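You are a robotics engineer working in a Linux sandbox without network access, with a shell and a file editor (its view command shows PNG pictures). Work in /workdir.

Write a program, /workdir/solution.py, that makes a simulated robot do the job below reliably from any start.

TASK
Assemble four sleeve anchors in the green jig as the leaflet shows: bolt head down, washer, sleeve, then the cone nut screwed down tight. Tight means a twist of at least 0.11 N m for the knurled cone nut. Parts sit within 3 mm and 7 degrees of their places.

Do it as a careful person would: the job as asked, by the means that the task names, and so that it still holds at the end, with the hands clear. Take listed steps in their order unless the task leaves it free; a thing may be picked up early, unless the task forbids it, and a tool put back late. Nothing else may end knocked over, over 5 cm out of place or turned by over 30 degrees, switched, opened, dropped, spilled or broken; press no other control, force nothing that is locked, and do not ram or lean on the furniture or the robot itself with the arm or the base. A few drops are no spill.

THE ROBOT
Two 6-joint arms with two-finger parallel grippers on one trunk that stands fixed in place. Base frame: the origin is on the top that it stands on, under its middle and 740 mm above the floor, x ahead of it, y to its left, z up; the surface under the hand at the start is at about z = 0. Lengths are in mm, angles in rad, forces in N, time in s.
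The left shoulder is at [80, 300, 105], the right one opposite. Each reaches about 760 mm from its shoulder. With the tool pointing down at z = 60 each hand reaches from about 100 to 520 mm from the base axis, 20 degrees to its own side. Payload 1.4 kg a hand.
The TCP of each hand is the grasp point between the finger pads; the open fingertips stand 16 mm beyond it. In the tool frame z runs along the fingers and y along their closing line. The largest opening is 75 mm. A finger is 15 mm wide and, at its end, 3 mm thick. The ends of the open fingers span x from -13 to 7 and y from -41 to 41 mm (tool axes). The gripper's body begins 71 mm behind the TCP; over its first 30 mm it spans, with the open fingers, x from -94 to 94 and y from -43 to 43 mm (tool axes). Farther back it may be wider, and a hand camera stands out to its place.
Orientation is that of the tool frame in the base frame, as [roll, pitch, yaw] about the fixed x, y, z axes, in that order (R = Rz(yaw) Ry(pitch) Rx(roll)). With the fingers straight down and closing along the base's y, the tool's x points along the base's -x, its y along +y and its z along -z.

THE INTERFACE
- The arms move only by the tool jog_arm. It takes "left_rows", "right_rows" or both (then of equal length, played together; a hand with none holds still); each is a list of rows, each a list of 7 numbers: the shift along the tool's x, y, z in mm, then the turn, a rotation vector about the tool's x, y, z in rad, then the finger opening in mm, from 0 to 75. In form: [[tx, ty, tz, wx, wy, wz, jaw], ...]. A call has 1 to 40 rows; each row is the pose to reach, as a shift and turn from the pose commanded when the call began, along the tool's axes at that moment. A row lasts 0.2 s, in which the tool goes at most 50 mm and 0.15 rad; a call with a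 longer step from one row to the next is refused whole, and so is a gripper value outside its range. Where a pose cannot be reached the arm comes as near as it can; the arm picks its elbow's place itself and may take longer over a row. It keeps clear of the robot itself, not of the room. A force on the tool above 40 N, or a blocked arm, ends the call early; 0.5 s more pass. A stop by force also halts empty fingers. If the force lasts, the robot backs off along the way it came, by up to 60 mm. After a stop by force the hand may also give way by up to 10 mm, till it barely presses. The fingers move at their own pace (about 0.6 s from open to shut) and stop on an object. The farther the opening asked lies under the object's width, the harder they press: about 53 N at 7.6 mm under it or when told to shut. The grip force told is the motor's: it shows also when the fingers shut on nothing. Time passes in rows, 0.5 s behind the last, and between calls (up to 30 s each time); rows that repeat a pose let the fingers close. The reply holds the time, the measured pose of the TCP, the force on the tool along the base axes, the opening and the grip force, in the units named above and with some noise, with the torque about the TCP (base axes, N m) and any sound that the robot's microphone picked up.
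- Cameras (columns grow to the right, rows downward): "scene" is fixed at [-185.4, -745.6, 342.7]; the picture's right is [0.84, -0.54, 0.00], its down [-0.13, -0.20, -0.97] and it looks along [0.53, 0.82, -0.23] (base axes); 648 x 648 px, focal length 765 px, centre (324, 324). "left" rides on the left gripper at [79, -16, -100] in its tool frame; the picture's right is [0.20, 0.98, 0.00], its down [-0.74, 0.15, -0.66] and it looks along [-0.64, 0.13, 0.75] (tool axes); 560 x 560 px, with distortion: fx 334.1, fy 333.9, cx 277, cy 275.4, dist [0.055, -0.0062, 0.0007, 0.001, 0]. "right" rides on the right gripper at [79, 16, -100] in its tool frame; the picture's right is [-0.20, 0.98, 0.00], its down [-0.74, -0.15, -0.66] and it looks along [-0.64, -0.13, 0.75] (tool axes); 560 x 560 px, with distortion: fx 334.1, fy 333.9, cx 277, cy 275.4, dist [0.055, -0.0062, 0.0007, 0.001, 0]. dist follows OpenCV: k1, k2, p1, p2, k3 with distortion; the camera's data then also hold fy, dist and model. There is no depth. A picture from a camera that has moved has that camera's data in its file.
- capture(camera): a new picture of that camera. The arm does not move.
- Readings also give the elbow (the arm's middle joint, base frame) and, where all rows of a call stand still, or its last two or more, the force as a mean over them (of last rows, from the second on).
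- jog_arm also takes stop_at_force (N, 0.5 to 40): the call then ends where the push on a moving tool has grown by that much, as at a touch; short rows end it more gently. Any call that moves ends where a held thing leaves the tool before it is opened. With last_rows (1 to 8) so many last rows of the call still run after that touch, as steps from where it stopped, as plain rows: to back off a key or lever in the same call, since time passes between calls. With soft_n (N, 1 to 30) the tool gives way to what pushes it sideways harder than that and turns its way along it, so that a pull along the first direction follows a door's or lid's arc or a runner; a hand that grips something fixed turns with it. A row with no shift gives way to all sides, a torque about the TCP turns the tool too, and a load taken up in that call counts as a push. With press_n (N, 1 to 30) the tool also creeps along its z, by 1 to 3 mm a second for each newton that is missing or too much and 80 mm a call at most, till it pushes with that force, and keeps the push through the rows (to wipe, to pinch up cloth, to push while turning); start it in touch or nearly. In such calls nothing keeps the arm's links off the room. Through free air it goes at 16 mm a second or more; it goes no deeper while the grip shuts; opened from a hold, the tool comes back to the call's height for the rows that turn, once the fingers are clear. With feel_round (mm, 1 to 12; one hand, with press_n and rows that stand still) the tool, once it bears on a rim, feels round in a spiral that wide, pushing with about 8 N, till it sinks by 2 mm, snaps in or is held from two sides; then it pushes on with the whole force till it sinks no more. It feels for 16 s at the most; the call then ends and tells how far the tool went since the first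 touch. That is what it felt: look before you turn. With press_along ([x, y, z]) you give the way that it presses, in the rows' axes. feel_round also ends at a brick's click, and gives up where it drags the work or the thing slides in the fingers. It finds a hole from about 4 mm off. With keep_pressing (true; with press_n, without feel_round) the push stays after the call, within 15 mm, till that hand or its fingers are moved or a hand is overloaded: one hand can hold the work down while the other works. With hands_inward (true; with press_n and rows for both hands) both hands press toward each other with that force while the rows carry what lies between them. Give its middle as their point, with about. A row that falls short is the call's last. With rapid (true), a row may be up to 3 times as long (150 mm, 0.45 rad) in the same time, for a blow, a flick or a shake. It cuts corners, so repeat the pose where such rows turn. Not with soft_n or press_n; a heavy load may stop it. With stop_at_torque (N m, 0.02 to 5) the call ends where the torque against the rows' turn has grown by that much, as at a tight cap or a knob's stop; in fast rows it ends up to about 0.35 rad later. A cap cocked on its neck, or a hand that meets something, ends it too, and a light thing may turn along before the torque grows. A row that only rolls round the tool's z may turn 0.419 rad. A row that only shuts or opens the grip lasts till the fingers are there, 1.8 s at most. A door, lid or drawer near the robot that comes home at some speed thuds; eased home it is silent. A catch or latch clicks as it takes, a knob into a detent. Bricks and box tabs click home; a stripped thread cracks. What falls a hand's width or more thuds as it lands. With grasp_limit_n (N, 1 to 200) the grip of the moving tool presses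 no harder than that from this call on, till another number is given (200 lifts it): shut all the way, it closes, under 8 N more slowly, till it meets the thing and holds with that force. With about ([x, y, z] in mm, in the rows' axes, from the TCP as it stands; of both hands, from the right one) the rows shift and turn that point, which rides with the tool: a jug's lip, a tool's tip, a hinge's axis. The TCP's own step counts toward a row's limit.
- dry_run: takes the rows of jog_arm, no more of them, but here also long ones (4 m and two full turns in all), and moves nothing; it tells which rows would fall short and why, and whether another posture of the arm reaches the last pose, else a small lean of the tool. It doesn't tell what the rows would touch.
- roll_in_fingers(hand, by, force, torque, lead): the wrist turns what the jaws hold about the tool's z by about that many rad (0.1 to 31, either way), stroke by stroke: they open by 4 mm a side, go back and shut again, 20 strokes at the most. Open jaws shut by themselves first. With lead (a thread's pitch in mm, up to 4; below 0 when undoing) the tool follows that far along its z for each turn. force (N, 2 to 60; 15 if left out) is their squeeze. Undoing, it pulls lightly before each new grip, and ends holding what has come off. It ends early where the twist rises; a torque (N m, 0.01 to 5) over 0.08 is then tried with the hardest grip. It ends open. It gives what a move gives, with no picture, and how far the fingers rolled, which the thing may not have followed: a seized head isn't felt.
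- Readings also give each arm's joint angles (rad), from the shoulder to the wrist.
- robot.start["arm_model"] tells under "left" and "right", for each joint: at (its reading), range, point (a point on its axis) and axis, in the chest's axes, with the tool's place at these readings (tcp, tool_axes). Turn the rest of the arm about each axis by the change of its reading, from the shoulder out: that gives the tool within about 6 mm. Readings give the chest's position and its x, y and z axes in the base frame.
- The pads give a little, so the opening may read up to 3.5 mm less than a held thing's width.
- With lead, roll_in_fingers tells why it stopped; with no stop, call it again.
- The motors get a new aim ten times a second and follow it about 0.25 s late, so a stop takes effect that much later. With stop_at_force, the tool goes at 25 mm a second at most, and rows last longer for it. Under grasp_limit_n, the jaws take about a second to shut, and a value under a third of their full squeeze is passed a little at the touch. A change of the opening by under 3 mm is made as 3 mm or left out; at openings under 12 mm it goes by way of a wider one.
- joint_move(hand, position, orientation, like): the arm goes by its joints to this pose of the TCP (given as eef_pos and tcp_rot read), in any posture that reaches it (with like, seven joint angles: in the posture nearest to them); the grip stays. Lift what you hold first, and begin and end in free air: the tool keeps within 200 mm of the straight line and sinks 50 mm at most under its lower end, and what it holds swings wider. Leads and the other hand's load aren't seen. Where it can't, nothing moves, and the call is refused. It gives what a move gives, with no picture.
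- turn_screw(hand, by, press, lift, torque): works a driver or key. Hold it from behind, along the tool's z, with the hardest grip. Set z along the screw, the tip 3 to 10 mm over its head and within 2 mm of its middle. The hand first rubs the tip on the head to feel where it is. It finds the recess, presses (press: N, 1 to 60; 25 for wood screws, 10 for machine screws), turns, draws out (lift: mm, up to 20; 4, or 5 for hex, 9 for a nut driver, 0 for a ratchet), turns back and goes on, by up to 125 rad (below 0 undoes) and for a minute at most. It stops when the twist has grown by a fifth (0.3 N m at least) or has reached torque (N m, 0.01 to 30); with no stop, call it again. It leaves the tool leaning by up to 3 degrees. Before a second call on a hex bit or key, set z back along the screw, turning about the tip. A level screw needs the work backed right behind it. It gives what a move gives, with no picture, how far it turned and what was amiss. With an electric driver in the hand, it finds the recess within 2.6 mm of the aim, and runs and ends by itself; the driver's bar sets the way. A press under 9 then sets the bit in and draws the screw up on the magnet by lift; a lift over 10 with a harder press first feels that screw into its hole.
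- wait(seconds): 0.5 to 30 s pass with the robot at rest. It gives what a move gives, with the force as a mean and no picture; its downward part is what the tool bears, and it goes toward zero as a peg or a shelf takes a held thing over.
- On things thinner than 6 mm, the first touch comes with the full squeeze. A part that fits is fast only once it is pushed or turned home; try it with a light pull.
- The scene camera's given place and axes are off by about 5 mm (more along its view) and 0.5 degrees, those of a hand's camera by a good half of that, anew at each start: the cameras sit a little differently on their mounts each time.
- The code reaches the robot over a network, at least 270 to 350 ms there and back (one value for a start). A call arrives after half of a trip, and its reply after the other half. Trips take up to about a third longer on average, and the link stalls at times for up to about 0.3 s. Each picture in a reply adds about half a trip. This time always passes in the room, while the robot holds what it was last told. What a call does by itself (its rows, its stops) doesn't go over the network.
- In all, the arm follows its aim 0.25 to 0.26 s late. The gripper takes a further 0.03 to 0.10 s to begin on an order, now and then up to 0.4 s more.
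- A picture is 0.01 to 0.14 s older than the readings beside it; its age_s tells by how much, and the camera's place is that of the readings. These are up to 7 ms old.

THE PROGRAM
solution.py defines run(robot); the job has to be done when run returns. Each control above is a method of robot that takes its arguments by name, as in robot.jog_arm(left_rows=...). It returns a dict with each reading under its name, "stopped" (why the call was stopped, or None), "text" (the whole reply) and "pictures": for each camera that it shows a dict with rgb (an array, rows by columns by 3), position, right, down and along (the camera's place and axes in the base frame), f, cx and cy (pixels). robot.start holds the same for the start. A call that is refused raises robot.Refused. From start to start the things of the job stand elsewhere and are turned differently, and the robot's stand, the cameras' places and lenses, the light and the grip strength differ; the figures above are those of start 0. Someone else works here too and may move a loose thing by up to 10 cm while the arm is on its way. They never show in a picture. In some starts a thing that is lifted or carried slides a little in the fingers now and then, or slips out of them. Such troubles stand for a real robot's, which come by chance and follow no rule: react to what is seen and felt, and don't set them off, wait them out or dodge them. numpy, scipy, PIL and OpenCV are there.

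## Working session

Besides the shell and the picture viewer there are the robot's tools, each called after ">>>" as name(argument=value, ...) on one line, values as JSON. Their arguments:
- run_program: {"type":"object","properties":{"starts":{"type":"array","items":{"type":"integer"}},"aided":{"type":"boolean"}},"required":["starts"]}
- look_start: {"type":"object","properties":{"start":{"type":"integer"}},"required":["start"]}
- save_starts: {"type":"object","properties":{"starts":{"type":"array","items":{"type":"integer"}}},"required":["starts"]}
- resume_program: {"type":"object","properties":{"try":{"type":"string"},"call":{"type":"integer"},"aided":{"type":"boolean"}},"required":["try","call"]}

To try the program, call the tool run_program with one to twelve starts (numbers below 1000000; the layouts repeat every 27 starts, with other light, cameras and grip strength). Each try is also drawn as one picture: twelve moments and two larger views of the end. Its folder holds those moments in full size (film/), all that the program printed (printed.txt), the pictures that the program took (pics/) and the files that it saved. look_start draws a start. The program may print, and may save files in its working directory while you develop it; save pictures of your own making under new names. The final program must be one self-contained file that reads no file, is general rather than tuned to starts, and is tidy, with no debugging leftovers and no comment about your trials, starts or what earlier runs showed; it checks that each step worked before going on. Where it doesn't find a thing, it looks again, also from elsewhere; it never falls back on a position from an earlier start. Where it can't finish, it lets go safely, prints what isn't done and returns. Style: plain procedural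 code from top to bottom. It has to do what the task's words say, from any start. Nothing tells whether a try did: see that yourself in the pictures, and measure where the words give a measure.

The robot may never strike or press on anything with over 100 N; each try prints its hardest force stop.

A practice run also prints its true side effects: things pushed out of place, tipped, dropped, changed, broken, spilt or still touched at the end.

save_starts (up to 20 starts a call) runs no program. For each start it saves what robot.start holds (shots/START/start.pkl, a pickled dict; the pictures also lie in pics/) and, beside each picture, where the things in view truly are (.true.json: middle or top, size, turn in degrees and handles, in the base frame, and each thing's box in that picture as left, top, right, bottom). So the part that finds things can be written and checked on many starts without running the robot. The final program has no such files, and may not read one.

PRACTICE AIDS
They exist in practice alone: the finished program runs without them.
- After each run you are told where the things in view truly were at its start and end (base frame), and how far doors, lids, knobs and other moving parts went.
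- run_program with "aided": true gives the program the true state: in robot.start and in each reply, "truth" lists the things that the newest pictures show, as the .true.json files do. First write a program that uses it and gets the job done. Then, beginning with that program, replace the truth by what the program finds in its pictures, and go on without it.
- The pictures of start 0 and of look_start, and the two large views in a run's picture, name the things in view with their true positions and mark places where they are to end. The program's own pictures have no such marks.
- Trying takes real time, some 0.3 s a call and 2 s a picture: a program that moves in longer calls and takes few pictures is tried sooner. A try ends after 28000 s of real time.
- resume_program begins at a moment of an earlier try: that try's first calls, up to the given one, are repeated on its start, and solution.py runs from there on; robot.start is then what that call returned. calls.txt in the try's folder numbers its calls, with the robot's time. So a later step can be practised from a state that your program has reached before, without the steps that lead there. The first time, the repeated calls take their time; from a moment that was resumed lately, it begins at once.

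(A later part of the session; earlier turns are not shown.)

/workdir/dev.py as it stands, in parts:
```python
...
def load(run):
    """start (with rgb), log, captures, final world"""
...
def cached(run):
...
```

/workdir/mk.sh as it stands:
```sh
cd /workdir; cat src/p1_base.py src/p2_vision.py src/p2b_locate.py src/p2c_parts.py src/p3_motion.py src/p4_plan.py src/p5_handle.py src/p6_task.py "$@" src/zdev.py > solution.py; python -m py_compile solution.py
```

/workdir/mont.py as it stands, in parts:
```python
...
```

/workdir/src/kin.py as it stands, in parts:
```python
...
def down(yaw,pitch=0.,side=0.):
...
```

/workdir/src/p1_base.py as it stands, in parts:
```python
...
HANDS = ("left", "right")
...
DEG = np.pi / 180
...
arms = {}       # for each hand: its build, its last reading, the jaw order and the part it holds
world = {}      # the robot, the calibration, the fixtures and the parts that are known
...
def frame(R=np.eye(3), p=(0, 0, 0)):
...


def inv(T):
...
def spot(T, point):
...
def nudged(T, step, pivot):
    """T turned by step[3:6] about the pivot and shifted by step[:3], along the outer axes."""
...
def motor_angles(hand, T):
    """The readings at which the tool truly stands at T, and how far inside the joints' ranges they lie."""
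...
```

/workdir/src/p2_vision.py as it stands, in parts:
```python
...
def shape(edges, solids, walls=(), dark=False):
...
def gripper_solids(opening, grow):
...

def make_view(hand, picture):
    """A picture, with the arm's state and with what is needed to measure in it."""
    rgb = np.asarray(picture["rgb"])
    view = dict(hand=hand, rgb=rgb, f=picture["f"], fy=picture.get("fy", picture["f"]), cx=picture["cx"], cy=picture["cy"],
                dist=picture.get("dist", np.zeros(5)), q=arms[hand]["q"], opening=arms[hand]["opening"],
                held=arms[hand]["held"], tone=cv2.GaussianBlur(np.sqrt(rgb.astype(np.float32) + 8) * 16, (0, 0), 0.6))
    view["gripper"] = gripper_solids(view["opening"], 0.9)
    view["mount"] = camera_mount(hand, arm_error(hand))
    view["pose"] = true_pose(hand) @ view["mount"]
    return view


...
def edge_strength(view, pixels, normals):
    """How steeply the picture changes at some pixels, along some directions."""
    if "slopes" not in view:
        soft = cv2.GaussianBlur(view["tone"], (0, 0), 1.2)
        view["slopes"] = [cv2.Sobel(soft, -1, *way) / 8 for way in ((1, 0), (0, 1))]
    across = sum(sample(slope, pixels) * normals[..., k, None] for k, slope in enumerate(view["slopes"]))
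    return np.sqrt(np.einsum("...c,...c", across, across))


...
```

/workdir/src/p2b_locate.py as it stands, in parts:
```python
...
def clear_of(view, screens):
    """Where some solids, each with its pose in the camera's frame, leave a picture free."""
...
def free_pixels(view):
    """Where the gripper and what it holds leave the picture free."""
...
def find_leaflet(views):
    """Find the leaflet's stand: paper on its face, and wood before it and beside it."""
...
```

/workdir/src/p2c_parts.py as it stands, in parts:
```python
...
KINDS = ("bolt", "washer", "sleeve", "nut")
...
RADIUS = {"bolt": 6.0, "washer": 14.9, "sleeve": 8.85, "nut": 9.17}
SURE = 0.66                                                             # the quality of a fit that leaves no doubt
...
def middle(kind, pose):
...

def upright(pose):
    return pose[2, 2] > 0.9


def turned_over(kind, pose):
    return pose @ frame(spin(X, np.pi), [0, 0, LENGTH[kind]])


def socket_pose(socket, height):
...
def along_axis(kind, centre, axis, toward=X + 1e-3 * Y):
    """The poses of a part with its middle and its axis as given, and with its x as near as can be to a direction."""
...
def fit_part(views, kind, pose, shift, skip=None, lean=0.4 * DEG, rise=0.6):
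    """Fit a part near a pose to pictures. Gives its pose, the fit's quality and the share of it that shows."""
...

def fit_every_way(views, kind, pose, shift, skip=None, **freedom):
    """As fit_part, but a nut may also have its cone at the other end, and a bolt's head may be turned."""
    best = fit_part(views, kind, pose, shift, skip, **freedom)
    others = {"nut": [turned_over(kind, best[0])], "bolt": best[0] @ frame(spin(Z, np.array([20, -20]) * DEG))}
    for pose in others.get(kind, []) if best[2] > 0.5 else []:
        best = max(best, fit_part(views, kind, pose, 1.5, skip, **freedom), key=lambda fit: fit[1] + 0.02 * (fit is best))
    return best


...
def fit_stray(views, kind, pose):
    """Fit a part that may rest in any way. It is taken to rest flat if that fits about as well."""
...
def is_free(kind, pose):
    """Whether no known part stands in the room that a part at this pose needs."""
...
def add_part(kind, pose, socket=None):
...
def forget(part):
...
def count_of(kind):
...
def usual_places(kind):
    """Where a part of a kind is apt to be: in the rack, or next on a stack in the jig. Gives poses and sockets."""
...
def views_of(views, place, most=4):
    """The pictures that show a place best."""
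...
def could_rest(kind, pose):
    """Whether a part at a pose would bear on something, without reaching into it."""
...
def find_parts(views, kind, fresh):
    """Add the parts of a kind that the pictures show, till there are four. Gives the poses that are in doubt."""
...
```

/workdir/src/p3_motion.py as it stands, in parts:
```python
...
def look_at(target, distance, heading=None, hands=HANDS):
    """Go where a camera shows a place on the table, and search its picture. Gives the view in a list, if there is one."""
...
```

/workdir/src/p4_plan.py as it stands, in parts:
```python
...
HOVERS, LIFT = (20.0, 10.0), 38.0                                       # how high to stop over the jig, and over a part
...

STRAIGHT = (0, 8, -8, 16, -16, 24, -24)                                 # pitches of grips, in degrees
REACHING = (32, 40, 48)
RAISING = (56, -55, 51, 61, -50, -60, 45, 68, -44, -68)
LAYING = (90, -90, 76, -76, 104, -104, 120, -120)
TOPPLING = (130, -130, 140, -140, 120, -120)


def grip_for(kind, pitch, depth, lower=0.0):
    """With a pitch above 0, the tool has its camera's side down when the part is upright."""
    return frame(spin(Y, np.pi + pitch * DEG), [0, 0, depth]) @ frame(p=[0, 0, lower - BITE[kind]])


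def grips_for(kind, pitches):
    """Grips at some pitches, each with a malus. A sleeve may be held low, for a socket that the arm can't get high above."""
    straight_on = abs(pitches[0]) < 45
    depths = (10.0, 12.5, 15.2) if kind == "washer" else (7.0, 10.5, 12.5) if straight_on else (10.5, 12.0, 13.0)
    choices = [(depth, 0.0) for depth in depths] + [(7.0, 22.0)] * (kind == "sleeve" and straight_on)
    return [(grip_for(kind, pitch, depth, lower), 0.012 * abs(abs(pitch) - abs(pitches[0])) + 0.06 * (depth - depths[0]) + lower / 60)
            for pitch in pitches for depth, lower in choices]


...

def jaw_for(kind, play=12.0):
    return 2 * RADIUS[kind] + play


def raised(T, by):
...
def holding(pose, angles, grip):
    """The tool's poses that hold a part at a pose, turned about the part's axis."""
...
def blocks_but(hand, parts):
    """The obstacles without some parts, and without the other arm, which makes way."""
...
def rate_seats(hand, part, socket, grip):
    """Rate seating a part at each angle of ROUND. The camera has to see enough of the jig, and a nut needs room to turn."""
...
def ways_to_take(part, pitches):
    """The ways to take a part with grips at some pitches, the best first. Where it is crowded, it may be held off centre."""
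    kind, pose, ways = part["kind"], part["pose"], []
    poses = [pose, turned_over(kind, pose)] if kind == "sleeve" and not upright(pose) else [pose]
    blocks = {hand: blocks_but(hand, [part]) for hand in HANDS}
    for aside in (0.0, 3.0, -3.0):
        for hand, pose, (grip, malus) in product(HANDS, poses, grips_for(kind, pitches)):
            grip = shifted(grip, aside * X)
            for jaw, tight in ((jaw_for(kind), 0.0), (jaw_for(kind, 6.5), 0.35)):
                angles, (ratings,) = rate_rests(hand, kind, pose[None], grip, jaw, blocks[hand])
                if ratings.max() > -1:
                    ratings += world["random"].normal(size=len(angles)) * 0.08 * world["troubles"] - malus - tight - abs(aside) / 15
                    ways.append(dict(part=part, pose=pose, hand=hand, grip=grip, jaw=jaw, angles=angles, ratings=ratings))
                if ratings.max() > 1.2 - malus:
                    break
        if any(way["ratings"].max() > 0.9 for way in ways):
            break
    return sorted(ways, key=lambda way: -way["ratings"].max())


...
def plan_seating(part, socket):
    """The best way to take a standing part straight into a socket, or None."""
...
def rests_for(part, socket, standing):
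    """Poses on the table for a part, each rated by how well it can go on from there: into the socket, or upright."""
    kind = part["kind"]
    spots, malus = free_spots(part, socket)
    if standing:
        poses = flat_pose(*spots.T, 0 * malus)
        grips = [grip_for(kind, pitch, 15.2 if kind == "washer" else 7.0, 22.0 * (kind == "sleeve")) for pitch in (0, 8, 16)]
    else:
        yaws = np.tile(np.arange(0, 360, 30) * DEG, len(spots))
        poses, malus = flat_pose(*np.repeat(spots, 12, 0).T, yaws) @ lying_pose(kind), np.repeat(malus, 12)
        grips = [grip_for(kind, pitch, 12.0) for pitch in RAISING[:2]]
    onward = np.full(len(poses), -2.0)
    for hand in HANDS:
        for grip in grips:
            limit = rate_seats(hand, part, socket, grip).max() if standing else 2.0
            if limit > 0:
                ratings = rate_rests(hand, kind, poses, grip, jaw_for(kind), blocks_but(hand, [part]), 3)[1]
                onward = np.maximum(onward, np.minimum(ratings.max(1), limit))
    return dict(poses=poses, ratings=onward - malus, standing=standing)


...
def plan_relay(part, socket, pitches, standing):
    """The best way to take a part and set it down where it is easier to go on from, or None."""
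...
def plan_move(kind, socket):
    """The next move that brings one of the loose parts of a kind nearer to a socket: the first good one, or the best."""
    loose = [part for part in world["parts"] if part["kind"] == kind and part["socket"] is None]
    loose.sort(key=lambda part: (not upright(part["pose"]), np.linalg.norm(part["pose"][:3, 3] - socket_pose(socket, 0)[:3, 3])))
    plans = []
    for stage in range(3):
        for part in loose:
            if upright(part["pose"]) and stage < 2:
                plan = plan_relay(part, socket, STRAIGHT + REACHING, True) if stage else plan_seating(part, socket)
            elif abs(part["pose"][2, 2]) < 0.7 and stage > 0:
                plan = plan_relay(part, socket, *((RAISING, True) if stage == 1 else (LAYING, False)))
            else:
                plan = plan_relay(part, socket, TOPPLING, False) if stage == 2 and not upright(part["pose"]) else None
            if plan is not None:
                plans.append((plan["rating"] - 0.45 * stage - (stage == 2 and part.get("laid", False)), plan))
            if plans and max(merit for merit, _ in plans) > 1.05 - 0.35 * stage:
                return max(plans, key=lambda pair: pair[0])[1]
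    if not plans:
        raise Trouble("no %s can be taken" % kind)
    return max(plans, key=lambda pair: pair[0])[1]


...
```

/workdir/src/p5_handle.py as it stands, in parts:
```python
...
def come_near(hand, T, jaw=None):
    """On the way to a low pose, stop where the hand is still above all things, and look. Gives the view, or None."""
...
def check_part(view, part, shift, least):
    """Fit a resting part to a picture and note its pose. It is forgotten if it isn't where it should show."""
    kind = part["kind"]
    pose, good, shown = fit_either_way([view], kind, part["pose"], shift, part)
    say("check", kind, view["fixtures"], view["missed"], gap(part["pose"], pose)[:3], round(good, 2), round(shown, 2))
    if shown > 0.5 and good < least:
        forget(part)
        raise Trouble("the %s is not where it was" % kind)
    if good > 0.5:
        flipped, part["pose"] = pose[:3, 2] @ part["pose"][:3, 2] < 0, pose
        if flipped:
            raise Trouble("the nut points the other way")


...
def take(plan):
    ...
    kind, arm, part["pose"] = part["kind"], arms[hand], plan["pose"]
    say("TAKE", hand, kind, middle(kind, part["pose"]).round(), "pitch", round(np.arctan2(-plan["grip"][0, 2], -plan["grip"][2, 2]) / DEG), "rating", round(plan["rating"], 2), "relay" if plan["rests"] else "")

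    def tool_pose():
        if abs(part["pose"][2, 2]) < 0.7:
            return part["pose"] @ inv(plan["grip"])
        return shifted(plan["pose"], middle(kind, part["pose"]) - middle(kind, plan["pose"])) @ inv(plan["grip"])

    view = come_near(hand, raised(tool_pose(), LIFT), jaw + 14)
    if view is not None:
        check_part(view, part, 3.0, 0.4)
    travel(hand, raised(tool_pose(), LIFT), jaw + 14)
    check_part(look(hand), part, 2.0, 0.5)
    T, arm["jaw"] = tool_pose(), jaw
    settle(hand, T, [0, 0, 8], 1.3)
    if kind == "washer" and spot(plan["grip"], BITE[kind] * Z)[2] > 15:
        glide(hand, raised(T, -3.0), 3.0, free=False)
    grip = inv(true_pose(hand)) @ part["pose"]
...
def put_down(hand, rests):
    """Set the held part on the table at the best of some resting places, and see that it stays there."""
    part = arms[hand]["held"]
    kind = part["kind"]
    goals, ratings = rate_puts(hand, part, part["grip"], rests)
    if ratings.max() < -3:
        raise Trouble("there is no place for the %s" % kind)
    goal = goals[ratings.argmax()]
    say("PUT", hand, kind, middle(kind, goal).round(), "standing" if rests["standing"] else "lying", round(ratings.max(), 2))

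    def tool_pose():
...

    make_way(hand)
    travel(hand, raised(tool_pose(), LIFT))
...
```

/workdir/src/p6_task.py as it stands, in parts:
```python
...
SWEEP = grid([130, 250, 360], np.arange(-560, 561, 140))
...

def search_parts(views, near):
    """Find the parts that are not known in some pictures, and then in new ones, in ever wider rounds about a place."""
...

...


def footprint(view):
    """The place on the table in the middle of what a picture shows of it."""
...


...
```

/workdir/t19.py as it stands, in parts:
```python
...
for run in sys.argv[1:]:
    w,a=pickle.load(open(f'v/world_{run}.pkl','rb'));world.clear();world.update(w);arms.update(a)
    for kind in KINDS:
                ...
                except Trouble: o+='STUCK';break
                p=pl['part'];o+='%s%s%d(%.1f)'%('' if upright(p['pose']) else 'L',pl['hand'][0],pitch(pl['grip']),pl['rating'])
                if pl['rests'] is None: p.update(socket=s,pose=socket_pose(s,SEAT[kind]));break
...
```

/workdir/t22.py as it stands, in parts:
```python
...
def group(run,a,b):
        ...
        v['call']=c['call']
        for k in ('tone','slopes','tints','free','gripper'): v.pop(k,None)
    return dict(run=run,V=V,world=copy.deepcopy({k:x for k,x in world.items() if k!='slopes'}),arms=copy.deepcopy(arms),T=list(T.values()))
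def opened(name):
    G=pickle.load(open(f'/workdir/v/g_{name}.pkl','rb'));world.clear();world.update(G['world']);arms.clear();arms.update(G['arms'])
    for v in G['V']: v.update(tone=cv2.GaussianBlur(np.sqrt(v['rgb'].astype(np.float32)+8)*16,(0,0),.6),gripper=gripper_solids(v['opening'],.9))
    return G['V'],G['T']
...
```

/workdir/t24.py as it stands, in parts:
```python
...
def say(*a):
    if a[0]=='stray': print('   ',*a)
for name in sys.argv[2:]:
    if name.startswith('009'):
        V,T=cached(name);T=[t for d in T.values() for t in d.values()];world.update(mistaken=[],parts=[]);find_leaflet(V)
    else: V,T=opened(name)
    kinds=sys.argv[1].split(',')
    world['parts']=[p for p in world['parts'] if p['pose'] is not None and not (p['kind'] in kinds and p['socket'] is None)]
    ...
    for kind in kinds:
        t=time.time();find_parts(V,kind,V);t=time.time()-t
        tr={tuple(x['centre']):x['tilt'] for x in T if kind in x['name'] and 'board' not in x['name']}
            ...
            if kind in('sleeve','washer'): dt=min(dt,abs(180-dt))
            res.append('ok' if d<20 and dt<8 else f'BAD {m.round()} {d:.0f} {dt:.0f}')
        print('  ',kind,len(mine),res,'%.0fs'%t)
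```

```bash
cd /workdir && python - <<'EOF'
def sub(path, a, b, n=1):
    s=open(path).read(); assert s.count(a)>=1,(path,a); assert n!=1 or s.count(a)==1,(path,a,s.count(a)); open(path,'w').write(s.replace(a,b))
def cut(path,a,b,new):
    s=open(path).read(); i=s.index(a); j=s.index(b,i); open(path,'w').write(s[:i]+new+s[j:])
P='src/p2c_parts.py'
cut(P,'def upright','def turned_over','''def tilt_of(pose):
    """In degrees: 0 for a part that stands upright, 90 if it lies, 180 if it stands on its head."""
    return np.arccos(np.clip(pose[2, 2], -1, 1)) / DEG


''')
P='src/p4_plan.py'
cut(P,'STRAIGHT = ','def grip_for','''STRAIGHT = (0, 8, -8, 16, -16, 24, -24)                                 # pitches of grips, in degrees
RIGHTS_ITSELF = {"nut": (36, 17), "washer": (0, 45)}                    # a lean to keep to, and how far a part may fall to stand


def pitches_to_stand(tilt):
    """The pitches of grips that share the turn between taking a part and standing it up, the best first."""
    if tilt < 20:
        return STRAIGHT + (32, 40, 48)
    return [min(0.62 * tilt + more, 68) * sign for more in (0, -5, 5, -11, 12) for sign in (1, -1)]


def pitches_to_lay(tilt):
    return [((tilt + 90) / 2 + more) * sign for more in ((0, -14, 14, 30) if tilt < 135 else (0, -7, 7, -14, 14)) for sign in (1, -1)]


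''')
cut(P,'def grips_for','def jaw_for','''def grips_for(kind, tilt, pitches):
    """Grips at some pitches, each with a malus.

    A part that doesn't stand is held where it is well off the table. A standing sleeve may be held low,
    for a socket that the arm can't get high above.
    """
    straight_on = abs(pitches[0]) < 30
    depths = (10.0, 12.5, 15.2) if kind == "washer" else (7.0, 10.5, 12.5) if straight_on else (10.5, 12.0, 13.0)
    lower = 30.0 if kind == "bolt" and tilt > 50 else 3.0 if kind == "nut" and tilt > 135 else 0.0
    choices = [(depth, lower, 0.06 * (depth - depths[0])) for depth in depths] + [(7.0, 22.0, 0.37)] * (kind == "sleeve" and straight_on)
    return [(grip_for(kind, pitch, depth, lower), malus + 0.012 * abs(abs(pitch) - abs(pitches[0])))
            for pitch in pitches for depth, lower, malus in choices]


def standing_grip(kind, grip):
    """The grip to reckon with when a part is stood down. Short parts right themselves, so the tool need not lean all the way."""
    pitch, (lean, fall) = np.arctan2(-grip[0, 2], -grip[2, 2]), RIGHTS_ITSELF.get(kind, (0, 0))
    short, rim = np.clip(abs(pitch) - lean * DEG, 0, fall * DEG), 7.4 if kind == "nut" else RADIUS[kind]
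    return nudged(grip, np.r_[0, 0, 0, 0, -np.sign(pitch) * short, 0], grip[:3, 3]) @ frame(p=-rim * np.sin(short) * Z)


''')
sub(P,'''if kind == "sleeve" and not upright(pose) else [pose]''','''if kind == "sleeve" and tilt_of(pose) > 70 else [pose]''')
sub(P,'''grips_for(kind, pitches)):
            grip = shifted''','''grips_for(kind, tilt_of(pose), pitches)):
            grip = shifted''')
sub(P,'''        grips = [grip_for(kind, pitch, 12.0) for pitch in RAISING[:2]]
''','''        grips = [grip_for(kind, pitch, 12.0, 30.0 * (kind == "bolt")) for pitch in pitches_to_stand(90)[:2]]
''')
cut(P,'''    loose.sort(key=''','''            if plan is not None:
                plans''','''    loose.sort(key=lambda part: (tilt_of(part["pose"]) > 20, np.linalg.norm(part["pose"][:3, 3] - socket_pose(socket, 0)[:3, 3])))
    plans = []
    for stage in range(3):
        for part in loose:
            tilt, plan = tilt_of(part["pose"]), None
            if stage == 0 and tilt < 50:
                plan = plan_seating(part, socket)
            elif stage == 1 and tilt < 125:
                plan = plan_relay(part, socket, pitches_to_stand(tilt), True)
            elif stage == 2 and tilt > 45 and kind != "washer":
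                plan = plan_relay(part, socket, pitches_to_lay(tilt), False)
''')
P='src/p5_handle.py'
sub(P,'fit_either_way','fit_every_way')
cut(P,'''        if abs(part["pose"][2, 2]) < 0.7:
            return part''','''
    view = come_near(hand, raised(tool_pose(), LIFT)''','''        return along_axis(kind, middle(kind, part["pose"]), part["pose"][:3, 2], plan["pose"][:3, 0]) @ inv(plan["grip"])
''')
sub(P,'''    goal = goals[ratings.argmax()]
''','''    goal = goals[(ratings + world["random"].normal(size=len(ratings)) * 0.08 * world["troubles"]).argmax()]
''')
P='src/p6_task.py'
sub(P,'fit_either_way','fit_every_way')
cut(P,'def search_parts','def footprint','''def settle_doubt(views, kind, pose):
    """Look from two more sides at what might be a part, and add it if it still fits. Gives the new views."""
    place = middle(kind, pose)
    if count_of(kind) == 4 or not is_free(kind, pose) or any(np.linalg.norm(place - other) < 8 for other in world["mistaken"]):
        return []
    fresh = look_at(place, 260, -0.9) + look_at(place, 260, 0.9)
    pose, good, shown = fit_stray(views_of(fresh, place) + views_of(views, place, 2), kind, pose)
    say("doubt", kind, round(good, 2), round(shown, 1), pose[2, 2].round(2), middle(kind, pose).round())
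    if shown > 1.1 and (good > SURE or good > 0.5 and could_rest(kind, pose)):
        add_part(kind, pose)
    world["mistaken"].append(place)
    return fresh


def search_parts(views, near):
    """Find the parts that are not known in some pictures, and then in new ones, in ever wider rounds about a place."""
    targets = [near + 110 * np.array([np.cos(angle), np.sin(angle)]) for angle in np.arange(5) * 0.8 * np.pi]
    targets += sorted(SWEEP, key=lambda target: np.linalg.norm(target - near))
    fresh = views
    while len(world["parts"]) + world["gone"] < 16:
        doubts = [(kind, pose) for kind in KINDS for pose in find_parts(views, kind, fresh)[:3]]
        fresh = [view for kind, pose in doubts for view in settle_doubt(views, kind, pose)]
        while not fresh and len(world["parts"]) + world["gone"] < 16:
            if targets:
                fresh = look_at(targets.pop(0), 280, world["random"].uniform(-1, 1))
            else:
                world["gone"] = 16 - len(world["parts"])
        views = views[-20:] + fresh


''')
EOF
grep -n "upright(" src/p*.py; sed -n '/^def take_stock/,/^# ---/p' src/p6_task.py | head -5
```

```text
def take_stock(near):
    """Look over a place where something went wrong, and bring what is known up to date."""
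    world["ceiling"] = TALLEST
    loosen(1.5)
    views = look_at(near, 290, -0.5) + look_at(near, 290, 0.5)
```

```bash
cd /workdir && grep -h cpu runs/014_start*/printed.txt; grep -n '"tone"\|"slopes"\|"signs"\|"traces"\|sample(' src/p*.py | cut -c1-170
```

```text
cpu 206 calls 546
cpu 101 calls 612
cpu 113 calls 554
cpu 183 calls 666
src/p2_vision.py:170:def sample(image, pixels):
src/p2_vision.py:211:    profile = sum(sample(image, line + k * (normals[:, ::-1] * [1, -1])[:, None]) for k in (-1, 0, 1)) / 3
src/p2_vision.py:241:    offset, strength = nearest_edges(view["tone"], pixels, normals, reach, reach > 3.5 and form["dark"])
src/p2_vision.py:282:    if "slopes" not in view:
src/p2_vision.py:283:        soft = cv2.GaussianBlur(view["tone"], (0, 0), 1.2)
src/p2_vision.py:284:        view["slopes"] = [cv2.Sobel(soft, -1, *way) / 8 for way in ((1, 0), (0, 1))]
src/p2_vision.py:285:    across = sum(sample(slope, pixels) * normals[..., k, None] for k, slope in enumerate(view["slopes"]))
src/p2b_locate.py:114:    return sample(colour_maps(view), pixels), in_picture(view, local, pixels, 1) & (sample(free_pixels(view), pixels) > 0.9)
src/p2b_locate.py:256:            scores += (sample(paperness.astype(np.float32), pixels) * in_picture(view, local, pixels) * near) @ signs
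src/p2c_parts.py:102:    if "signs" not in view:
src/p2c_parts.py:115:        view["signs"] = np.dstack([steel, np.clip(brass, 0, 1), np.ones_like(steel)]) * (free_pixels(view) * clear_of(view, others))[..., None]
src/p2c_parts.py:117:    return (view["signs"] * clear_of(view, known)[..., None]).astype(np.float32)
src/p2c_parts.py:129:        sums[near] += sample(cv2.GaussianBlur(view["traces"], (0, 0), 5), pixels) * in_picture(view, local, pixels)[:, None]
src/p2c_parts.py:143:        signs, toward = view["traces"], view["pose"][:3, 3] - centres
src/p2c_parts.py:152:            weight = sample(signs[..., 2], pixels) * in_picture(view, points, pixels) * np.linalg.norm(along, axis=-1)
src/p2c_parts.py:157:        within = (sample(signs, pixels) * in_picture(view, points, pixels)[..., None]).mean(1)
src/p2c_parts.py:227:        shows = in_picture(view, local, pixels, 12)[0] and sample(free_pixels(view), pixels)[0] > 0.9
src/p2c_parts.py:257:        view["traces"] = traces(view)
```

```bash
cd /workdir && cat > ed.py <<'EOF'
def sub(path, a, b, n=1):
    s=open(path).read(); assert s.count(a)>=1,(path,a); assert n!=1 or s.count(a)==1,(path,a,s.count(a)); open(path,'w').write(s.replace(a,b))
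def cut(path,a,b,new):
    s=open(path).read(); i=s.index(a); j=s.index(b,i); open(path,'w').write(s[:i]+new+s[j:])
P1,P2,P2b,P2c,P3,P4,P5,P6,Z=['/workdir/src/%s.py'%f for f in ['p1_base','p2_vision','p2b_locate','p2c_parts','p3_motion','p4_plan','p5_handle','p6_task','zdev']]
EOF
python - <<'EOF'
from ed import *
cut(P2,'def sample(','def make_view','''def packed(image):
    """An image in steps of 1/128, which takes little memory."""
    return np.uint16(image * 128 + 0.5)


def sample(image, pixels):
    flat = pixels.reshape(-1, 2).astype(np.float32)
    padded = np.vstack([flat, np.zeros((-len(flat) % 1024 or 1024 * (len(flat) == 0), 2), np.float32)])
    values = cv2.remap(image, padded.reshape(-1, 1024, 2), None, cv2.INTER_LINEAR, borderMode=cv2.BORDER_REPLICATE)
    values = values.reshape((-1,) + image.shape[2:])[:len(flat)].reshape(pixels.shape[:-1] + image.shape[2:])
    return values / np.float32(128) if image.dtype == np.uint16 else values


''')
sub(P2,'''    """A picture, with the arm's state and with what is needed to measure in it."""
    rgb = np.asarray(picture["rgb"])
''','''    """A picture, with the arm's state and with what is needed to measure in it. Its lowest part shows only the gripper."""
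    rgb = np.array(picture["rgb"][:400])
    tone = cv2.GaussianBlur(np.sqrt(rgb.astype(np.float32) + 8) * 16, (0, 0), 0.6)
''')
sub(P2,'''tone=cv2.GaussianBlur(np.sqrt(rgb.astype(np.float32) + 8) * 16, (0, 0), 0.6))''','''tone=packed(tone), soft=packed(cv2.GaussianBlur(tone, (0, 0), 1.3)))''')
cut(P2,'''    if "slopes" not in view:''','''    return np.sqrt(np.einsum''','''    across = (sample(view["soft"], pixels + normals) - sample(view["soft"], pixels - normals)) / 2
''')
sub(P2c,'''        view["signs"] = np.dstack([steel, np.clip(brass, 0, 1), np.ones_like(steel)]) * (free_pixels(view) * clear_of(view, others))[..., None]
''','''        signs = np.dstack([steel, np.clip(brass, 0, 1), np.ones_like(steel)])
        view["signs"] = packed(signs * (free_pixels(view) * clear_of(view, others))[..., None])
''')
sub(P2c,'''    return (view["signs"] * clear_of(view, known)[..., None]).astype(np.float32)''','''    return np.uint16(view["signs"] * clear_of(view, known)[..., None])''')
sub(P2c,'''sample(signs[..., 2], pixels)''','''sample(signs, pixels)[..., 2]''')
cut(P6,'def settle_doubt','def footprint','''def settle_doubt(views, kind, pose, tried):
    """Look from two more sides at what might be a part, and add it if it still fits. Gives the new views."""
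    place = middle(kind, pose)
    failures = sum(np.linalg.norm(place - other) < 8 for other in world["mistaken"] + 2 * tried)
    if count_of(kind) == 4 or failures > 1 or not is_free(kind, pose):
        return []
    tried.append(place)
    fresh = look_at(place, 260, -0.9) + look_at(place, 260, 0.9)
    pose, good, shown = fit_stray(views_of(fresh, place) + views_of(views, place, 2), kind, pose)
    say("doubt", kind, round(good, 2), round(shown, 1), pose[2, 2].round(2), middle(kind, pose).round())
    if shown > 1.1 and (good > SURE or good > 0.5 and could_rest(kind, pose)):
        add_part(kind, pose)
    return fresh


def search_parts(views, near):
    """Find the parts that are not known in some pictures, and then in new ones, in ever wider rounds about a place."""
    targets = [near + 110 * np.array([np.cos(angle), np.sin(angle)]) for angle in np.arange(5) * 0.8 * np.pi]
    targets += sorted(SWEEP, key=lambda target: np.linalg.norm(target - near))
    fresh, tried = views, []
    while len(world["parts"]) + world["gone"] < 16:
        doubts = [(kind, pose) for kind in KINDS for pose in find_parts(views, kind, fresh)[:3]]
        fresh = [view for kind, pose in doubts for view in settle_doubt(views, kind, pose, tried)]
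        while not fresh and len(world["parts"]) + world["gone"] < 16:
            if targets:
                fresh = look_at(targets.pop(0), 280, world["random"].uniform(-1, 1))
            else:
                world["gone"] = 16 - len(world["parts"])
        views = views[-20:] + fresh


''')
sub(P5,'''    if shown > 0.5 and good < least:
        forget(part)
''','''    if shown > 0.5 and good < least:
        forget(part)
        world["mistaken"].append(middle(kind, part["pose"]))
''')
sub('t22.py',"""v.update(tone=cv2.GaussianBlur(np.sqrt(v['rgb'].astype(np.float32)+8)*16,(0,0),.6),gripper=gripper_solids(v['opening'],.9))""",
"""
        w=make_view(v['hand'],v);v.update(rgb=w['rgb'],tone=w['tone'],soft=w['soft'],gripper=gripper_solids(v['opening'],.9))""")
sub('t22.py',"('tone','slopes',","('tone','soft','slopes',")
sub('t24.py',"""        V,T=cached(name);T=[t for d in T.values() for t in d.values()];world.update(mistaken=[],parts=[]);find_leaflet(V)""","""        V,T=cached(name);T=[t for d in T.values() for t in d.values()];world.update(mistaken=[],parts=[]);find_leaflet(V)
        for kind in KINDS[:2]: find_parts(V,kind,V)
        print([count_of(k) for k in KINDS])""")
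sub('t24.py',"t=time.time();find_parts(V,kind,V);t=time.time()-t","t=time.time();D=find_parts(V,kind,V);t=time.time()-t\n        if count_of(kind)<4: print('   doubts',[middle(kind,p).round().tolist() for p in D])")
sub('t24.py',"if d<20 and","if d<28 and")
sub('t24.py',"print('   ',*a)","G.append(a[2])")
sub('t24.py',"def say","G=[]\ndef say")
sub('t24.py',"'%.0fs'%t)","'%.0fs'%t,*G);G.clear()")
EOF
export OMP_NUM_THREADS=1; (python t24.py sleeve,nut 009_start{5,7,8,9,0,1} > v/o1.txt 2>&1 &) ; python t24.py sleeve,nut 009_start{10,11,15,22,4,6} > v/o2.txt 2>&1; sleep 15; cat v/o1.txt v/o2.txt
```

```text
[4, 4, 0, 0]
009_start5 21
   sleeve 4 ['ok', 'ok', 'ok', 'ok'] 4s 0.88 0.76 0.85 0.83
   nut 4 ['ok', 'ok', 'ok', 'ok'] 8s 0.77 0.86 0.81 0.84
[4, 4, 0, 0]
009_start7 21
   sleeve 4 ['ok', 'ok', 'ok', 'ok'] 7s 0.81 0.78 0.78 0.72
   nut 4 ['ok', 'ok', 'ok', 'BAD [255. -46.  22.] 55 0'] 10s 0.72 0.81 0.8 0.79
[4, 4, 0, 0]
009_start8 21
   doubts [[294.0, -175.0, 9.0], [294.0, -175.0, 9.0], [244.0, -176.0, 9.0], [295.0, -175.0, 8.0], [244.0, -176.0, 9.0], [295.0, -175.0, 9.0], [295.0, -175.0, 9.0], [245.0, -177.0, 9.0], [245.0, -177.0, 9.0]]
   sleeve 2 ['ok', 'ok'] 18s 0.83 0.72
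   nut 4 ['ok', 'ok', 'BAD [228.  -8.  22.] 63 0', 'ok'] 9s 0.83 0.74 0.83 0.84
[4, 4, 0, 0]
009_start9 15
   sleeve 4 ['ok', 'ok', 'ok', 'ok'] 4s 0.85 0.86 0.79 0.69
   nut 4 ['ok', 'ok', 'ok', 'ok'] 9s 0.79 0.78 0.83 0.77
[4, 4, 0, 0]
009_start0 21
   sleeve 4 ['ok', 'ok', 'ok', 'ok'] 5s 0.74 0.8 0.73 0.88
   nut 4 ['ok', 'ok', 'ok', 'ok'] 9s 0.8 0.75 0.8 0.75
[4, 4, 0, 0]
009_start1 21
   sleeve 4 ['ok', 'ok', 'ok', 'ok'] 5s 0.84 0.78 0.87 0.85
   nut 4 ['ok', 'BAD [336. -96.  10.] 89 90', 'ok', 'ok'] 10s 0.82 0.78 0.72 0.77
[3, 2, 0, 0]
009_start10 21
   sleeve 4 ['ok', 'ok', 'ok', 'ok'] 4s 0.77 0.82 0.73 0.78
   nut 4 ['ok', 'ok', 'ok', 'ok'] 16s 0.76 0.83 0.86 0.81
[4, 4, 0, 0]
009_start11 15
   sleeve 4 ['ok', 'ok', 'ok', 'ok'] 5s 0.8 0.71 0.81 0.7
   nut 4 ['BAD [181. -37.   9.] 57 90', 'ok', 'ok', 'ok'] 9s 0.87 0.75 0.78 0.79
[4, 4, 0, 0]
009_start15 18
   sleeve 4 ['ok', 'ok', 'ok', 'ok'] 5s 0.87 0.81 0.86 0.67
   nut 4 ['ok', 'ok', 'ok', 'ok'] 7s 0.79 0.85 0.79 0.88
[4, 4, 0, 0]
009_start22 21
   doubts [[355.0, -140.0, 9.0], [355.0, -140.0, 9.0], [355.0, -140.0, 9.0], [355.0, -140.0, 9.0], [355.0, -140.0, 9.0], [355.0, -140.0, 9.0]]
   sleeve 3 ['ok', 'ok', 'ok'] 12s 0.76 0.83 0.81
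   nut 4 ['ok', 'ok', 'ok', 'ok'] 9s 0.84 0.74 0.7 0.78
[4, 4, 0, 0]
009_start4 21
   sleeve 4 ['ok', 'ok', 'ok', 'ok'] 5s 0.82 0.79 0.7 0.72
   nut 4 ['ok', 'ok', 'ok', 'ok'] 8s 0.83 0.81 0.84 0.85
[4, 4, 0, 0]
009_start6 21
   sleeve 4 ['ok', 'ok', 'ok', 'ok'] 7s 0.86 0.68 0.74 0.74
   nut 4 ['ok', 'ok', 'ok', 'ok'] 11s 0.79 0.76 0.78 0.88
```

```bash
cd /workdir && export OMP_NUM_THREADS=1; cat > t34.py <<'EOF'
exec(open('t22.py').read())
V,T=cached('009_start10');world.update(mistaken=[],parts=[]);find_leaflet(V)
for kind in KINDS[:2]:
    for pose,s in usual_places(kind)[:4]:
        some=views_of(V,pose[:3,3]);f=fit_part(some,kind,pose,.7)
        print(kind,pose[:3,3],[(v['i'],v['fixtures']) for v in some],np.round(f[1:],2),[round(fit_part([v],kind,pose,.7)[1],2) for v in some])
EOF
python t34.py
```

```text
bolt [298.85 583.17  12.  ] [(10, ['rack']), (2, ['rack', 'jig']), (22, ['rack', 'jig'])] [0.51 1.86] [np.float64(0.8), np.float64(0.37), np.float64(0.71)]
bolt [291.07 526.7   12.  ] [(10, ['rack']), (2, ['rack', 'jig']), (22, ['rack', 'jig'])] [0.53 1.86] [np.float64(0.79), np.float64(0.38), np.float64(0.71)]
bolt [283.28 470.23  12.  ] [(10, ['rack']), (2, ['rack', 'jig']), (22, ['rack', 'jig'])] [0.53 1.77] [np.float64(0.76), np.float64(0.35), np.float64(0.53)]
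bolt [275.5  413.77  12.  ] [(10, ['rack']), (22, ['rack', 'jig']), (2, ['rack', 'jig']), (15, ['jig', 'rack'])] [0.56 1.54] [np.float64(0.77), np.float64(0.67), np.float64(0.35), 0.0]
washer [235.45 591.9   21.  ] [(10, ['rack'])] [0.6  0.91] [np.float64(0.6)]
washer [227.67 535.44  21.  ] [(10, ['rack']), (2, ['rack', 'jig']), (22, ['rack', 'jig'])] [0.49 2.68] [np.float64(0.64), np.float64(0.6), np.float64(0.68)]
washer [219.88 478.97  21.  ] [(10, ['rack']), (2, ['rack', 'jig']), (22, ['rack', 'jig'])] [0.48 2.71] [np.float64(0.7), np.float64(0.6), np.float64(0.65)]
washer [212.1  422.51  21.  ] [(10, ['rack']), (22, ['rack', 'jig']), (2, ['rack', 'jig'])] [0.55 2.74] [np.float64(0.79), np.float64(0.67), np.float64(0.67)]
```

```bash
cd /workdir && export OMP_NUM_THREADS=1; sed -i "s/'' if upright(p\['pose'\]) else 'L'/'' if tilt_of(p['pose'])<20 else 'L'/; s/arms.update(a)$/arms.update(a);world.setdefault('troubles',0)/" t19.py; (python t19.py 0 1 4 5 6 7 > v/o1.txt 2>&1 &) ; python t19.py 8 9 10 11 15 22 > v/o2.txt 2>&1; sleep 15; cat v/o1.txt v/o2.txt
```

```text
0 sleeve r16(1.8) r16(1.8) r16(1.8) r24(1.7) 2s
0 nut r8(1.4)Sl4.4 r16(1.3)Sl4.4 r8(0.5)Sl4.3 Lr90(1.9)[290,-60]>Ll-56(1.8)[280,-20]>l0(1.9)Sl4.2 8s
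Traceback (most recent call last):
  File "/workdir/t19.py", line 10, in <module>
    try: pl=plan_move(kind,s)
            ~~~~~~~~~^^^^^^^^
  File "/workdir/src/p4_plan.py", line 236, in plan_move
    plan = plan_relay(part, socket, pitches_to_stand(tilt), True)
  File "/workdir/src/p4_plan.py", line 214, in plan_relay
    ways, best, tried = ways_to_take(part, pitches), None, 0
                        ~~~~~~~~~~~~^^^^^^^^^^^^^^^
  File "/workdir/src/p4_plan.py", line 135, in ways_to_take
    for hand, pose, (grip, malus) in product(HANDS, poses, grips_for(kind, tilt_of(pose), pitches)):
                                                           ~~~~~~~~~^^^^^^^^^^^^^^^^^^^^^^^^^^^^^^
  File "/workdir/src/p4_plan.py", line 42, in grips_for
    choices = [(depth, lower, 0.06 * (depth - depths[0])) for depth in depths] + [(7.0, 22.0, 0.37)] * (kind == "sleeve" and straight_on)
                                                                                 ~~~~~~~~~~~~~~~~~~~~^~~~~~~~~~~~~~~~~~~~~~~~~~~~~~~~~~~~
TypeError: can't multiply sequence by non-int of type 'numpy.bool'
```

```bash
cd /workdir && export OMP_NUM_THREADS=1; python - <<'EOF'
from ed import *
sub(P2c,"return np.arccos(np.clip(pose[2, 2], -1, 1)) / DEG","return float(np.arccos(np.clip(pose[2, 2], -1, 1)) / DEG)")
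sub(P4,'''    blocks = {hand: blocks_but(hand, [part]) for hand in HANDS}
''','''    blocks, grips = {hand: blocks_but(hand, [part]) for hand in HANDS}, grips_for(kind, tilt_of(pose), pitches)
''')
sub(P4,"product(HANDS, poses, grips_for(kind, tilt_of(pose), pitches))","product(HANDS, poses, grips)")
EOF
cat v/o2.txt | head -3;  (python t19.py 0 1 4 5 6 7 > v/o1.txt 2>&1 &) ; python t19.py 8 9 10 11 15 22 > v/o2.txt 2>&1; sleep 15; cat v/o1.txt v/o2.txt
```

```text
Traceback (most recent call last):
  File "/workdir/t19.py", line 10, in <module>
    try: pl=plan_move(kind,s)
0 sleeve r16(1.8) r16(1.8) r16(1.8) r24(1.7) 2s
0 nut r8(1.4)Sl4.4 r16(1.3)Sl4.4 r8(0.5)Sl4.3 Lr90(1.9)[290,-60]>Ll-56(1.8)[280,-20]>l0(1.9)Sl4.2 9s
1 sleeve l-8(1.8) r-16(1.7) r-24(1.6) r0(2.0)[290,50]>l8(1.9) 4s
1 nut l0(1.6)Sl4.3 r16(1.3)Sl4.3 Ll-56(1.8)[280,50]>l0(2.0)Sl4.4 Lr90(1.9)[290,50]>Lr-56(1.8)[320,130]>l0(2.0)Sl4.3 6s
4 sleeve l8(1.9) l24(1.7) Lr-56(1.6)[380,-80]>l-8(1.7) Lr-56(1.8)[350,-30]>l8(1.9) 4s
4 nut l0(1.6)Sl4.3 l0(1.6)Sl4.3 r0(2.0)[300,50]>l0(2.0)Sl4.3 r0(1.6)[290,50]>l0(2.0)Sl4.3 7s
5 sleeve r-8(1.8) r16(1.8) r-24(1.7) r-24(1.4) 2s
5 nut r0(1.6)Sr4.3 r0(1.5)Sl4.2 Lr56(1.7)[280,-40]>l0(2.0)Sl4.2 r24(0.4)Sl4.3 15s
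6 sleeve l24(1.7) l24(1.7) r24(1.7) Lr56(1.6)[340,-310]>r16(1.7) 4s
6 nut l0(1.5)Sl4.3 r0(1.6)[180,30]>l8(1.8)Sl4.3 Lr-56(1.7)[170,-90]>l8(1.8)Sl4.2 Ll120(1.5)[390,-120]>Lr-56(1.8)[390,-120]>r16(1.7)Sl4.2 9s
7 sleeve l16(1.8) l16(1.8) r0(2.0)[270,40]>l8(1.8) Lr56(1.7)[310,70]>l-16(1.8) 6s
7 nut l0(1.6)Sl4.4 l0(1.6)Sl4.4 r0(1.6)[280,70]>l0(1.9)Sl4.3 Ll104(1.7)[340,40]>Lr-56(1.8)[280,50]>l0(1.9)Sl4.3 7s
8 sleeve l8(1.8) l8(1.9) Lr-56(1.7)[370,-70]>l-16(1.8) STUCK 3s
8 nut l0(1.5)Sl4.5 l0(1.6)Sl4.5 l0(1.5)Sl4.4 l0(1.5)Sl4.3 3s
9 sleeve r16(1.8) r16(1.8) r16(1.8) Ll-56(1.7)[310,-20]>l8(1.8) 4s
9 nut r0(1.5)Sr3.6 r0(1.6)Sl4.2 Ll-56(1.8)[230,-40]>l0(2.0)Sl4.2 Lr90(1.9)[290,-40]>Lr-56(1.8)[270,-60]>l0(1.9)Sl4.2 7s
10 bolt l0(2.0) l0(2.0) l0(2.0) STUCK 1s
10 washer l0(1.7) l0(1.7) STUCK STUCK 1s
10 sleeve l8(1.8) l8(1.9) l8(1.9) Lr-56(1.8)[390,0]>l-8(1.8) 3s
10 nut l0(1.6)Sl4.5 l0(1.6)Sl4.4 l8(1.7)Sl4.3 Lr56(1.7)[380,0]>l0(1.9)Sl4.2 3s
11 sleeve l0(1.3)[300,150]>l0(1.3)[300,150]>l0(1.3)[300,150]>l0(1.3)[300,150]>l0(1.3)[300,150]> l8(1.7) l16(1.8) l-16(1.7) 21s
11 nut l8(1.2)Sl1.0 l8(1.9)Sl4.5 Lr68(1.3)[120,100]>l0(1.9)Sl4.4 Ll90(1.9)[120,100]>Lr-56(1.8)[120,-90]>l0(1.9)Sl4.3 10s
15 sleeve r8(1.9) r8(1.9) r8(1.9) Lr-56(1.7)[380,-260]>r8(1.9) 4s
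15 nut r0(1.6)Sr4.3 r0(1.6)Sr4.2 r0(1.6)Sr4.2 Lr68(1.6)[360,-250]>r0(2.0)Sr4.2 4s
22 sleeve r16(1.8) r24(1.7) r-24(1.6) Ll-56(1.7)[370,170]>l8(1.9) 3s
22 nut l0(1.6)Sl4.3 l16(1.2)Sl4.3 Lr90(1.9)[290,50]>Ll-56(1.8)[360,140]>l0(2.0)Sl4.3 Ll104(1.7)[310,50]>Ll-56(1.8)[350,120]>l0(2.0)Sl4.3 9s
```

```bash
cd /workdir && export OMP_NUM_THREADS=1; cat > t35.py <<'EOF'
exec(open('/workdir/dev.py').read())
w,a=pickle.load(open('v/world_11.pkl','rb'));world.update(w);arms.update(a);world['troubles']=0
print([socket_pose(s,0)[:2,3].round() for s in range(4)], world['state'][6+12-6+0:18])
for kind,lowers in (('bolt',[0]),('washer',[0]),('sleeve',[0,22]),('nut',[0])):
  for lower in lowers:
    for pitch in (0,8,-8,16,-16,24,-24):
        g=grip_for(kind,pitch,7 if kind!='washer' else 12,lower);p=dict(kind=kind,pose=None,socket=None)
        T=holding(socket_pose(0,LET_GO[kind]),ROUND,g);q,room=motor_angles('left',T);r2=motor_angles('left',raised(T,ENTRY[kind]+10-LET_GO[kind]))[1]
        d=np.linalg.norm(spot(T,[-20,0,-70])-arms['left']['foot'],axis=1);ok=(room>.035)&(r2>.035)
        r=rate_seats('left',p,0,g)
        print(kind,lower,pitch,'reach',ok.sum(),'d',np.sort(d[ok])[[0,-1]].round() if ok.any() else '','best %.2f'%r.max(),'d there %.0f'%d[r.argmax()], 'right %.2f'%rate_seats('right',p,0,g).max())
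EOF
python t35.py; python summ.py 0 27 2>/dev/null | cut -c1-110 | head -30
```

```text
[array([168., 261.]), array([183., 213.]), array([199., 166.]), array([214., 118.])] [-1.76 -0.41 -1.15  0.   -0.02 -0.  ]
bolt 0 0 reach 23 d [124. 147.] best 1.27 d there 145 right -9.00
bolt 0 8 reach 21 d [129. 138.] best 1.02 d there 137 right -9.00
bolt 0 -8 reach 25 d [116. 156.] best 1.52 d there 154 right -9.00
bolt 0 16 reach 18 d [129. 130.] best 0.78 d there 130 right -9.00
bolt 0 -16 reach 25 d [112. 163.] best 1.13 d there 154 right -9.00
bolt 0 24 reach 16 d [119. 128.] best -0.21 d there 128 right -9.00
bolt 0 -24 reach 10 d [116. 148.] best 0.86 d there 148 right -9.00
washer 0 0 reach 18 d [119. 136.] best 0.81 d there 133 right -9.00
washer 0 8 reach 17 d [119. 125.] best -9.00 d there 122 right -9.00
washer 0 -8 reach 17 d [124. 147.] best 1.00 d there 144 right -9.00
washer 0 16 reach 16 d [114. 116.] best -9.00 d there 115 right -9.00
washer 0 -16 reach 0 d  best -9.00 d there 157 right -9.00
washer 0 24 reach 14 d [102. 112.] best -9.00 d there 108 right -9.00
washer 0 -24 reach 0 d  best -9.00 d there 152 right -9.00
sleeve 0 0 reach 0 d  best -9.00 d there 138 right -9.00
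sleeve 0 8 reach 1 d [135. 135.] best -9.00 d there 132 right -9.00
sleeve 0 -8 reach 0 d  best -9.00 d there 144 right -9.00
sleeve 0 16 reach 8 d [125. 125.] best -9.00 d there 125 right -9.00
sleeve 0 -16 reach 0 d  best -9.00 d there 149 right -9.00
sleeve 0 24 reach 9 d [114. 118.] best -9.00 d there 119 right -9.00
sleeve 0 -24 reach 0 d  best -9.00 d there 155 right -9.00
sleeve 22 0 reach 9 d [133. 138.] best 0.67 d there 134 right -9.00
sleeve 22 8 reach 13 d [123. 128.] best -9.00 d there 124 right -9.00
sleeve 22 -8 reach 0 d  best -9.00 d there 138 right -9.00
sleeve 22 16 reach 13 d [117. 118.] best -9.00 d there 118 right -9.00
sleeve 22 -16 reach 0 d  best -9.00 d there 145 right -9.00
sleeve 22 24 reach 12 d [106. 113.] best -9.00 d there 111 right -9.00
sleeve 22 -24 reach 0 d  best -9.00 d there 151 right -9.00
nut 0 0 reach 15 d [148. 158.] best 1.17 d there 153 right -9.00
nut 0 8 reach 16 d [144. 150.] best 1.29 d there 148 right -9.00
nut 0 -8 reach 0 d  best -9.00 d there 165 right -9.00
nut 0 16 reach 15 d [141. 142.] best 0.99 d there 142 right -9.00
nut 0 -16 reach 0 d  best -9.00 d there 161 right -9.00
nut 0 24 reach 13 d [132. 138.] best 0.48 d there 137 right -9.00
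nut 0 -24 reach 0 d  best -9.00 d there 165 right -9.00
--- 0 L [306.7, 297.4, 136.5] R [398.3, -297.5, 131.1] cam [-185.4 -745.6  342.7] 764.6 [0.1, 0.1, 105.0]
   anchor jig [210.0, 70.0, 28.0] [((191, 95, 14), 173, 0)]
   anchor sleeve [18.0, 17.0, 58.0] [((337, -218, 29), -134, 0), ((233, -243, 41), -164, 0), ((277, -270, 41),
   broad washer [30.0, 29.0, 4.0] [((235, 375, 23), -94, 0), ((231, 318, 23), -94, 0), ((227, 262, 23), -94, 0
   hex bolt [19.0, 22.0, 80.0] [((299, 371, 52), -94, 0), ((295, 314, 52), -94, 0), ((290, 257, 52), -94, 0), 
   knurled cone nut [19.0, 18.0, 20.0] [((224, -285, 22), 135, 0), ((335, -305, 9), -92, 90), ((334, -169, 10)
--- 1 L [388.3, 219.4, 129.1] R [397.7, -298.0, 131.1] cam [-423.7  621.7  471.9] 575.0 [-0.2, -0.1, 105.1]
   anchor jig [210.0, 70.0, 28.0] [((217, 129, 14), -115, 0)]
   anchor sleeve [18.0, 17.0, 58.0] [((308, -209, 41), 62, 0), ((336, -147, 29), -107, 0), ((259, -216, 41), -
   broad washer [30.0, 29.0, 4.0] [((240, 462, 23), -93, 0), ((237, 405, 23), -93, 0), ((234, 348, 23), -93, 0
   hex bolt [19.0, 22.0, 80.0] [((304, 459, 52), -93, 0), ((301, 402, 52), -93, 0), ((298, 345, 52), -93, 0), 
   knurled cone nut [19.0, 18.0, 20.0] [((251, -71, 22), -19, 0), ((180, -90, 9), -87, 90), ((259, -157, 22), 
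--- 2 L [307.2, 297.4, 131.1] R [399.6, -297.2, 130.6] cam [ -70.2  -44.4 1043. ] 725.8 [0.0, -0.0, 105.1]
   anchor jig [210.0, 70.0, 28.0] [((210, 82, 14), 28, 0)]
   anchor sleeve [18.0, 17.0, 58.0] [((234, -109, 41), -80, 0), ((194, -206, 41), -169, 0), ((261, -334, 9), 0
   broad washer [30.0, 29.0, 4.0] [((184, 381, 23), -94, 0), ((180, 324, 23), -94, 0), ((176, 267, 23), -94, 0
   hex bolt [19.0, 22.0, 80.0] [((252, 433, 52), -94, 0), ((248, 376, 52), -94, 0), ((244, 320, 52), -94, 0), 
   knurled cone nut [19.0, 18.0, 20.0] [((194, -168, 22), -122, 0), ((129, -160, 9), -84, 90), ((290, -226, 10
--- 3 L [307.3, 297.6, 131.4] R [399.0, -297.3, 131.0] cam [ -672.9 -1305.2   699. ] 890.2 [0.1, -0.1, 105.0]
   anchor jig [210.0, 70.0, 28.0] [((176, -1, 14), -172, 0)]
   anchor sleeve [18.0, 17.0, 58.0] [((275, -338, 9), -176, 90), ((281, -246, 29), -20, 0), ((284, -177, 29), 
   broad washer [30.0, 29.0, 4.0] [((186, 334, 23), -75, 0), ((201, 279, 23), -75, 0), ((216, 224, 23), -75, 0
   hex bolt [19.0, 22.0, 80.0] [((233, 406, 52), -75, 0), ((248, 351, 52), -75, 0), ((263, 295, 52), -75, 0), 
   hex bolt board [230.0, 120.0, 28.0] [((225, 315, 14), -75, 0)]
   knurled cone nut [19.0, 18.0, 20.0] [((198, -247, 22), -15, 0), ((212, -319, 9), -5, 90)]
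   sleeve board [230.0, 120.0, 30.0] [((210, -180, 15), -90, 0)]
--- 4 L [294.6, 427.5, 119.4] R [397.9, -297.2, 131.2] cam [-197.8 -478.7  759.4] 729.4 [0.1, 0.0, 105.1]
   anchor jig [210.0, 70.0, 28.0] [((257, 157, 14), 41, 0)]
   anchor sleeve [18.0, 17.0, 58.0] [((297, -140, 41), -16, 0), ((358, -205, 9), 90, 90), ((266, -87, 41), 107
   broad washer [30.0, 29.0, 4.0] [((208, 470, 23), -73, 0), ((225, 416, 23), -73, 0), ((242, 362, 23), -73, 0
```

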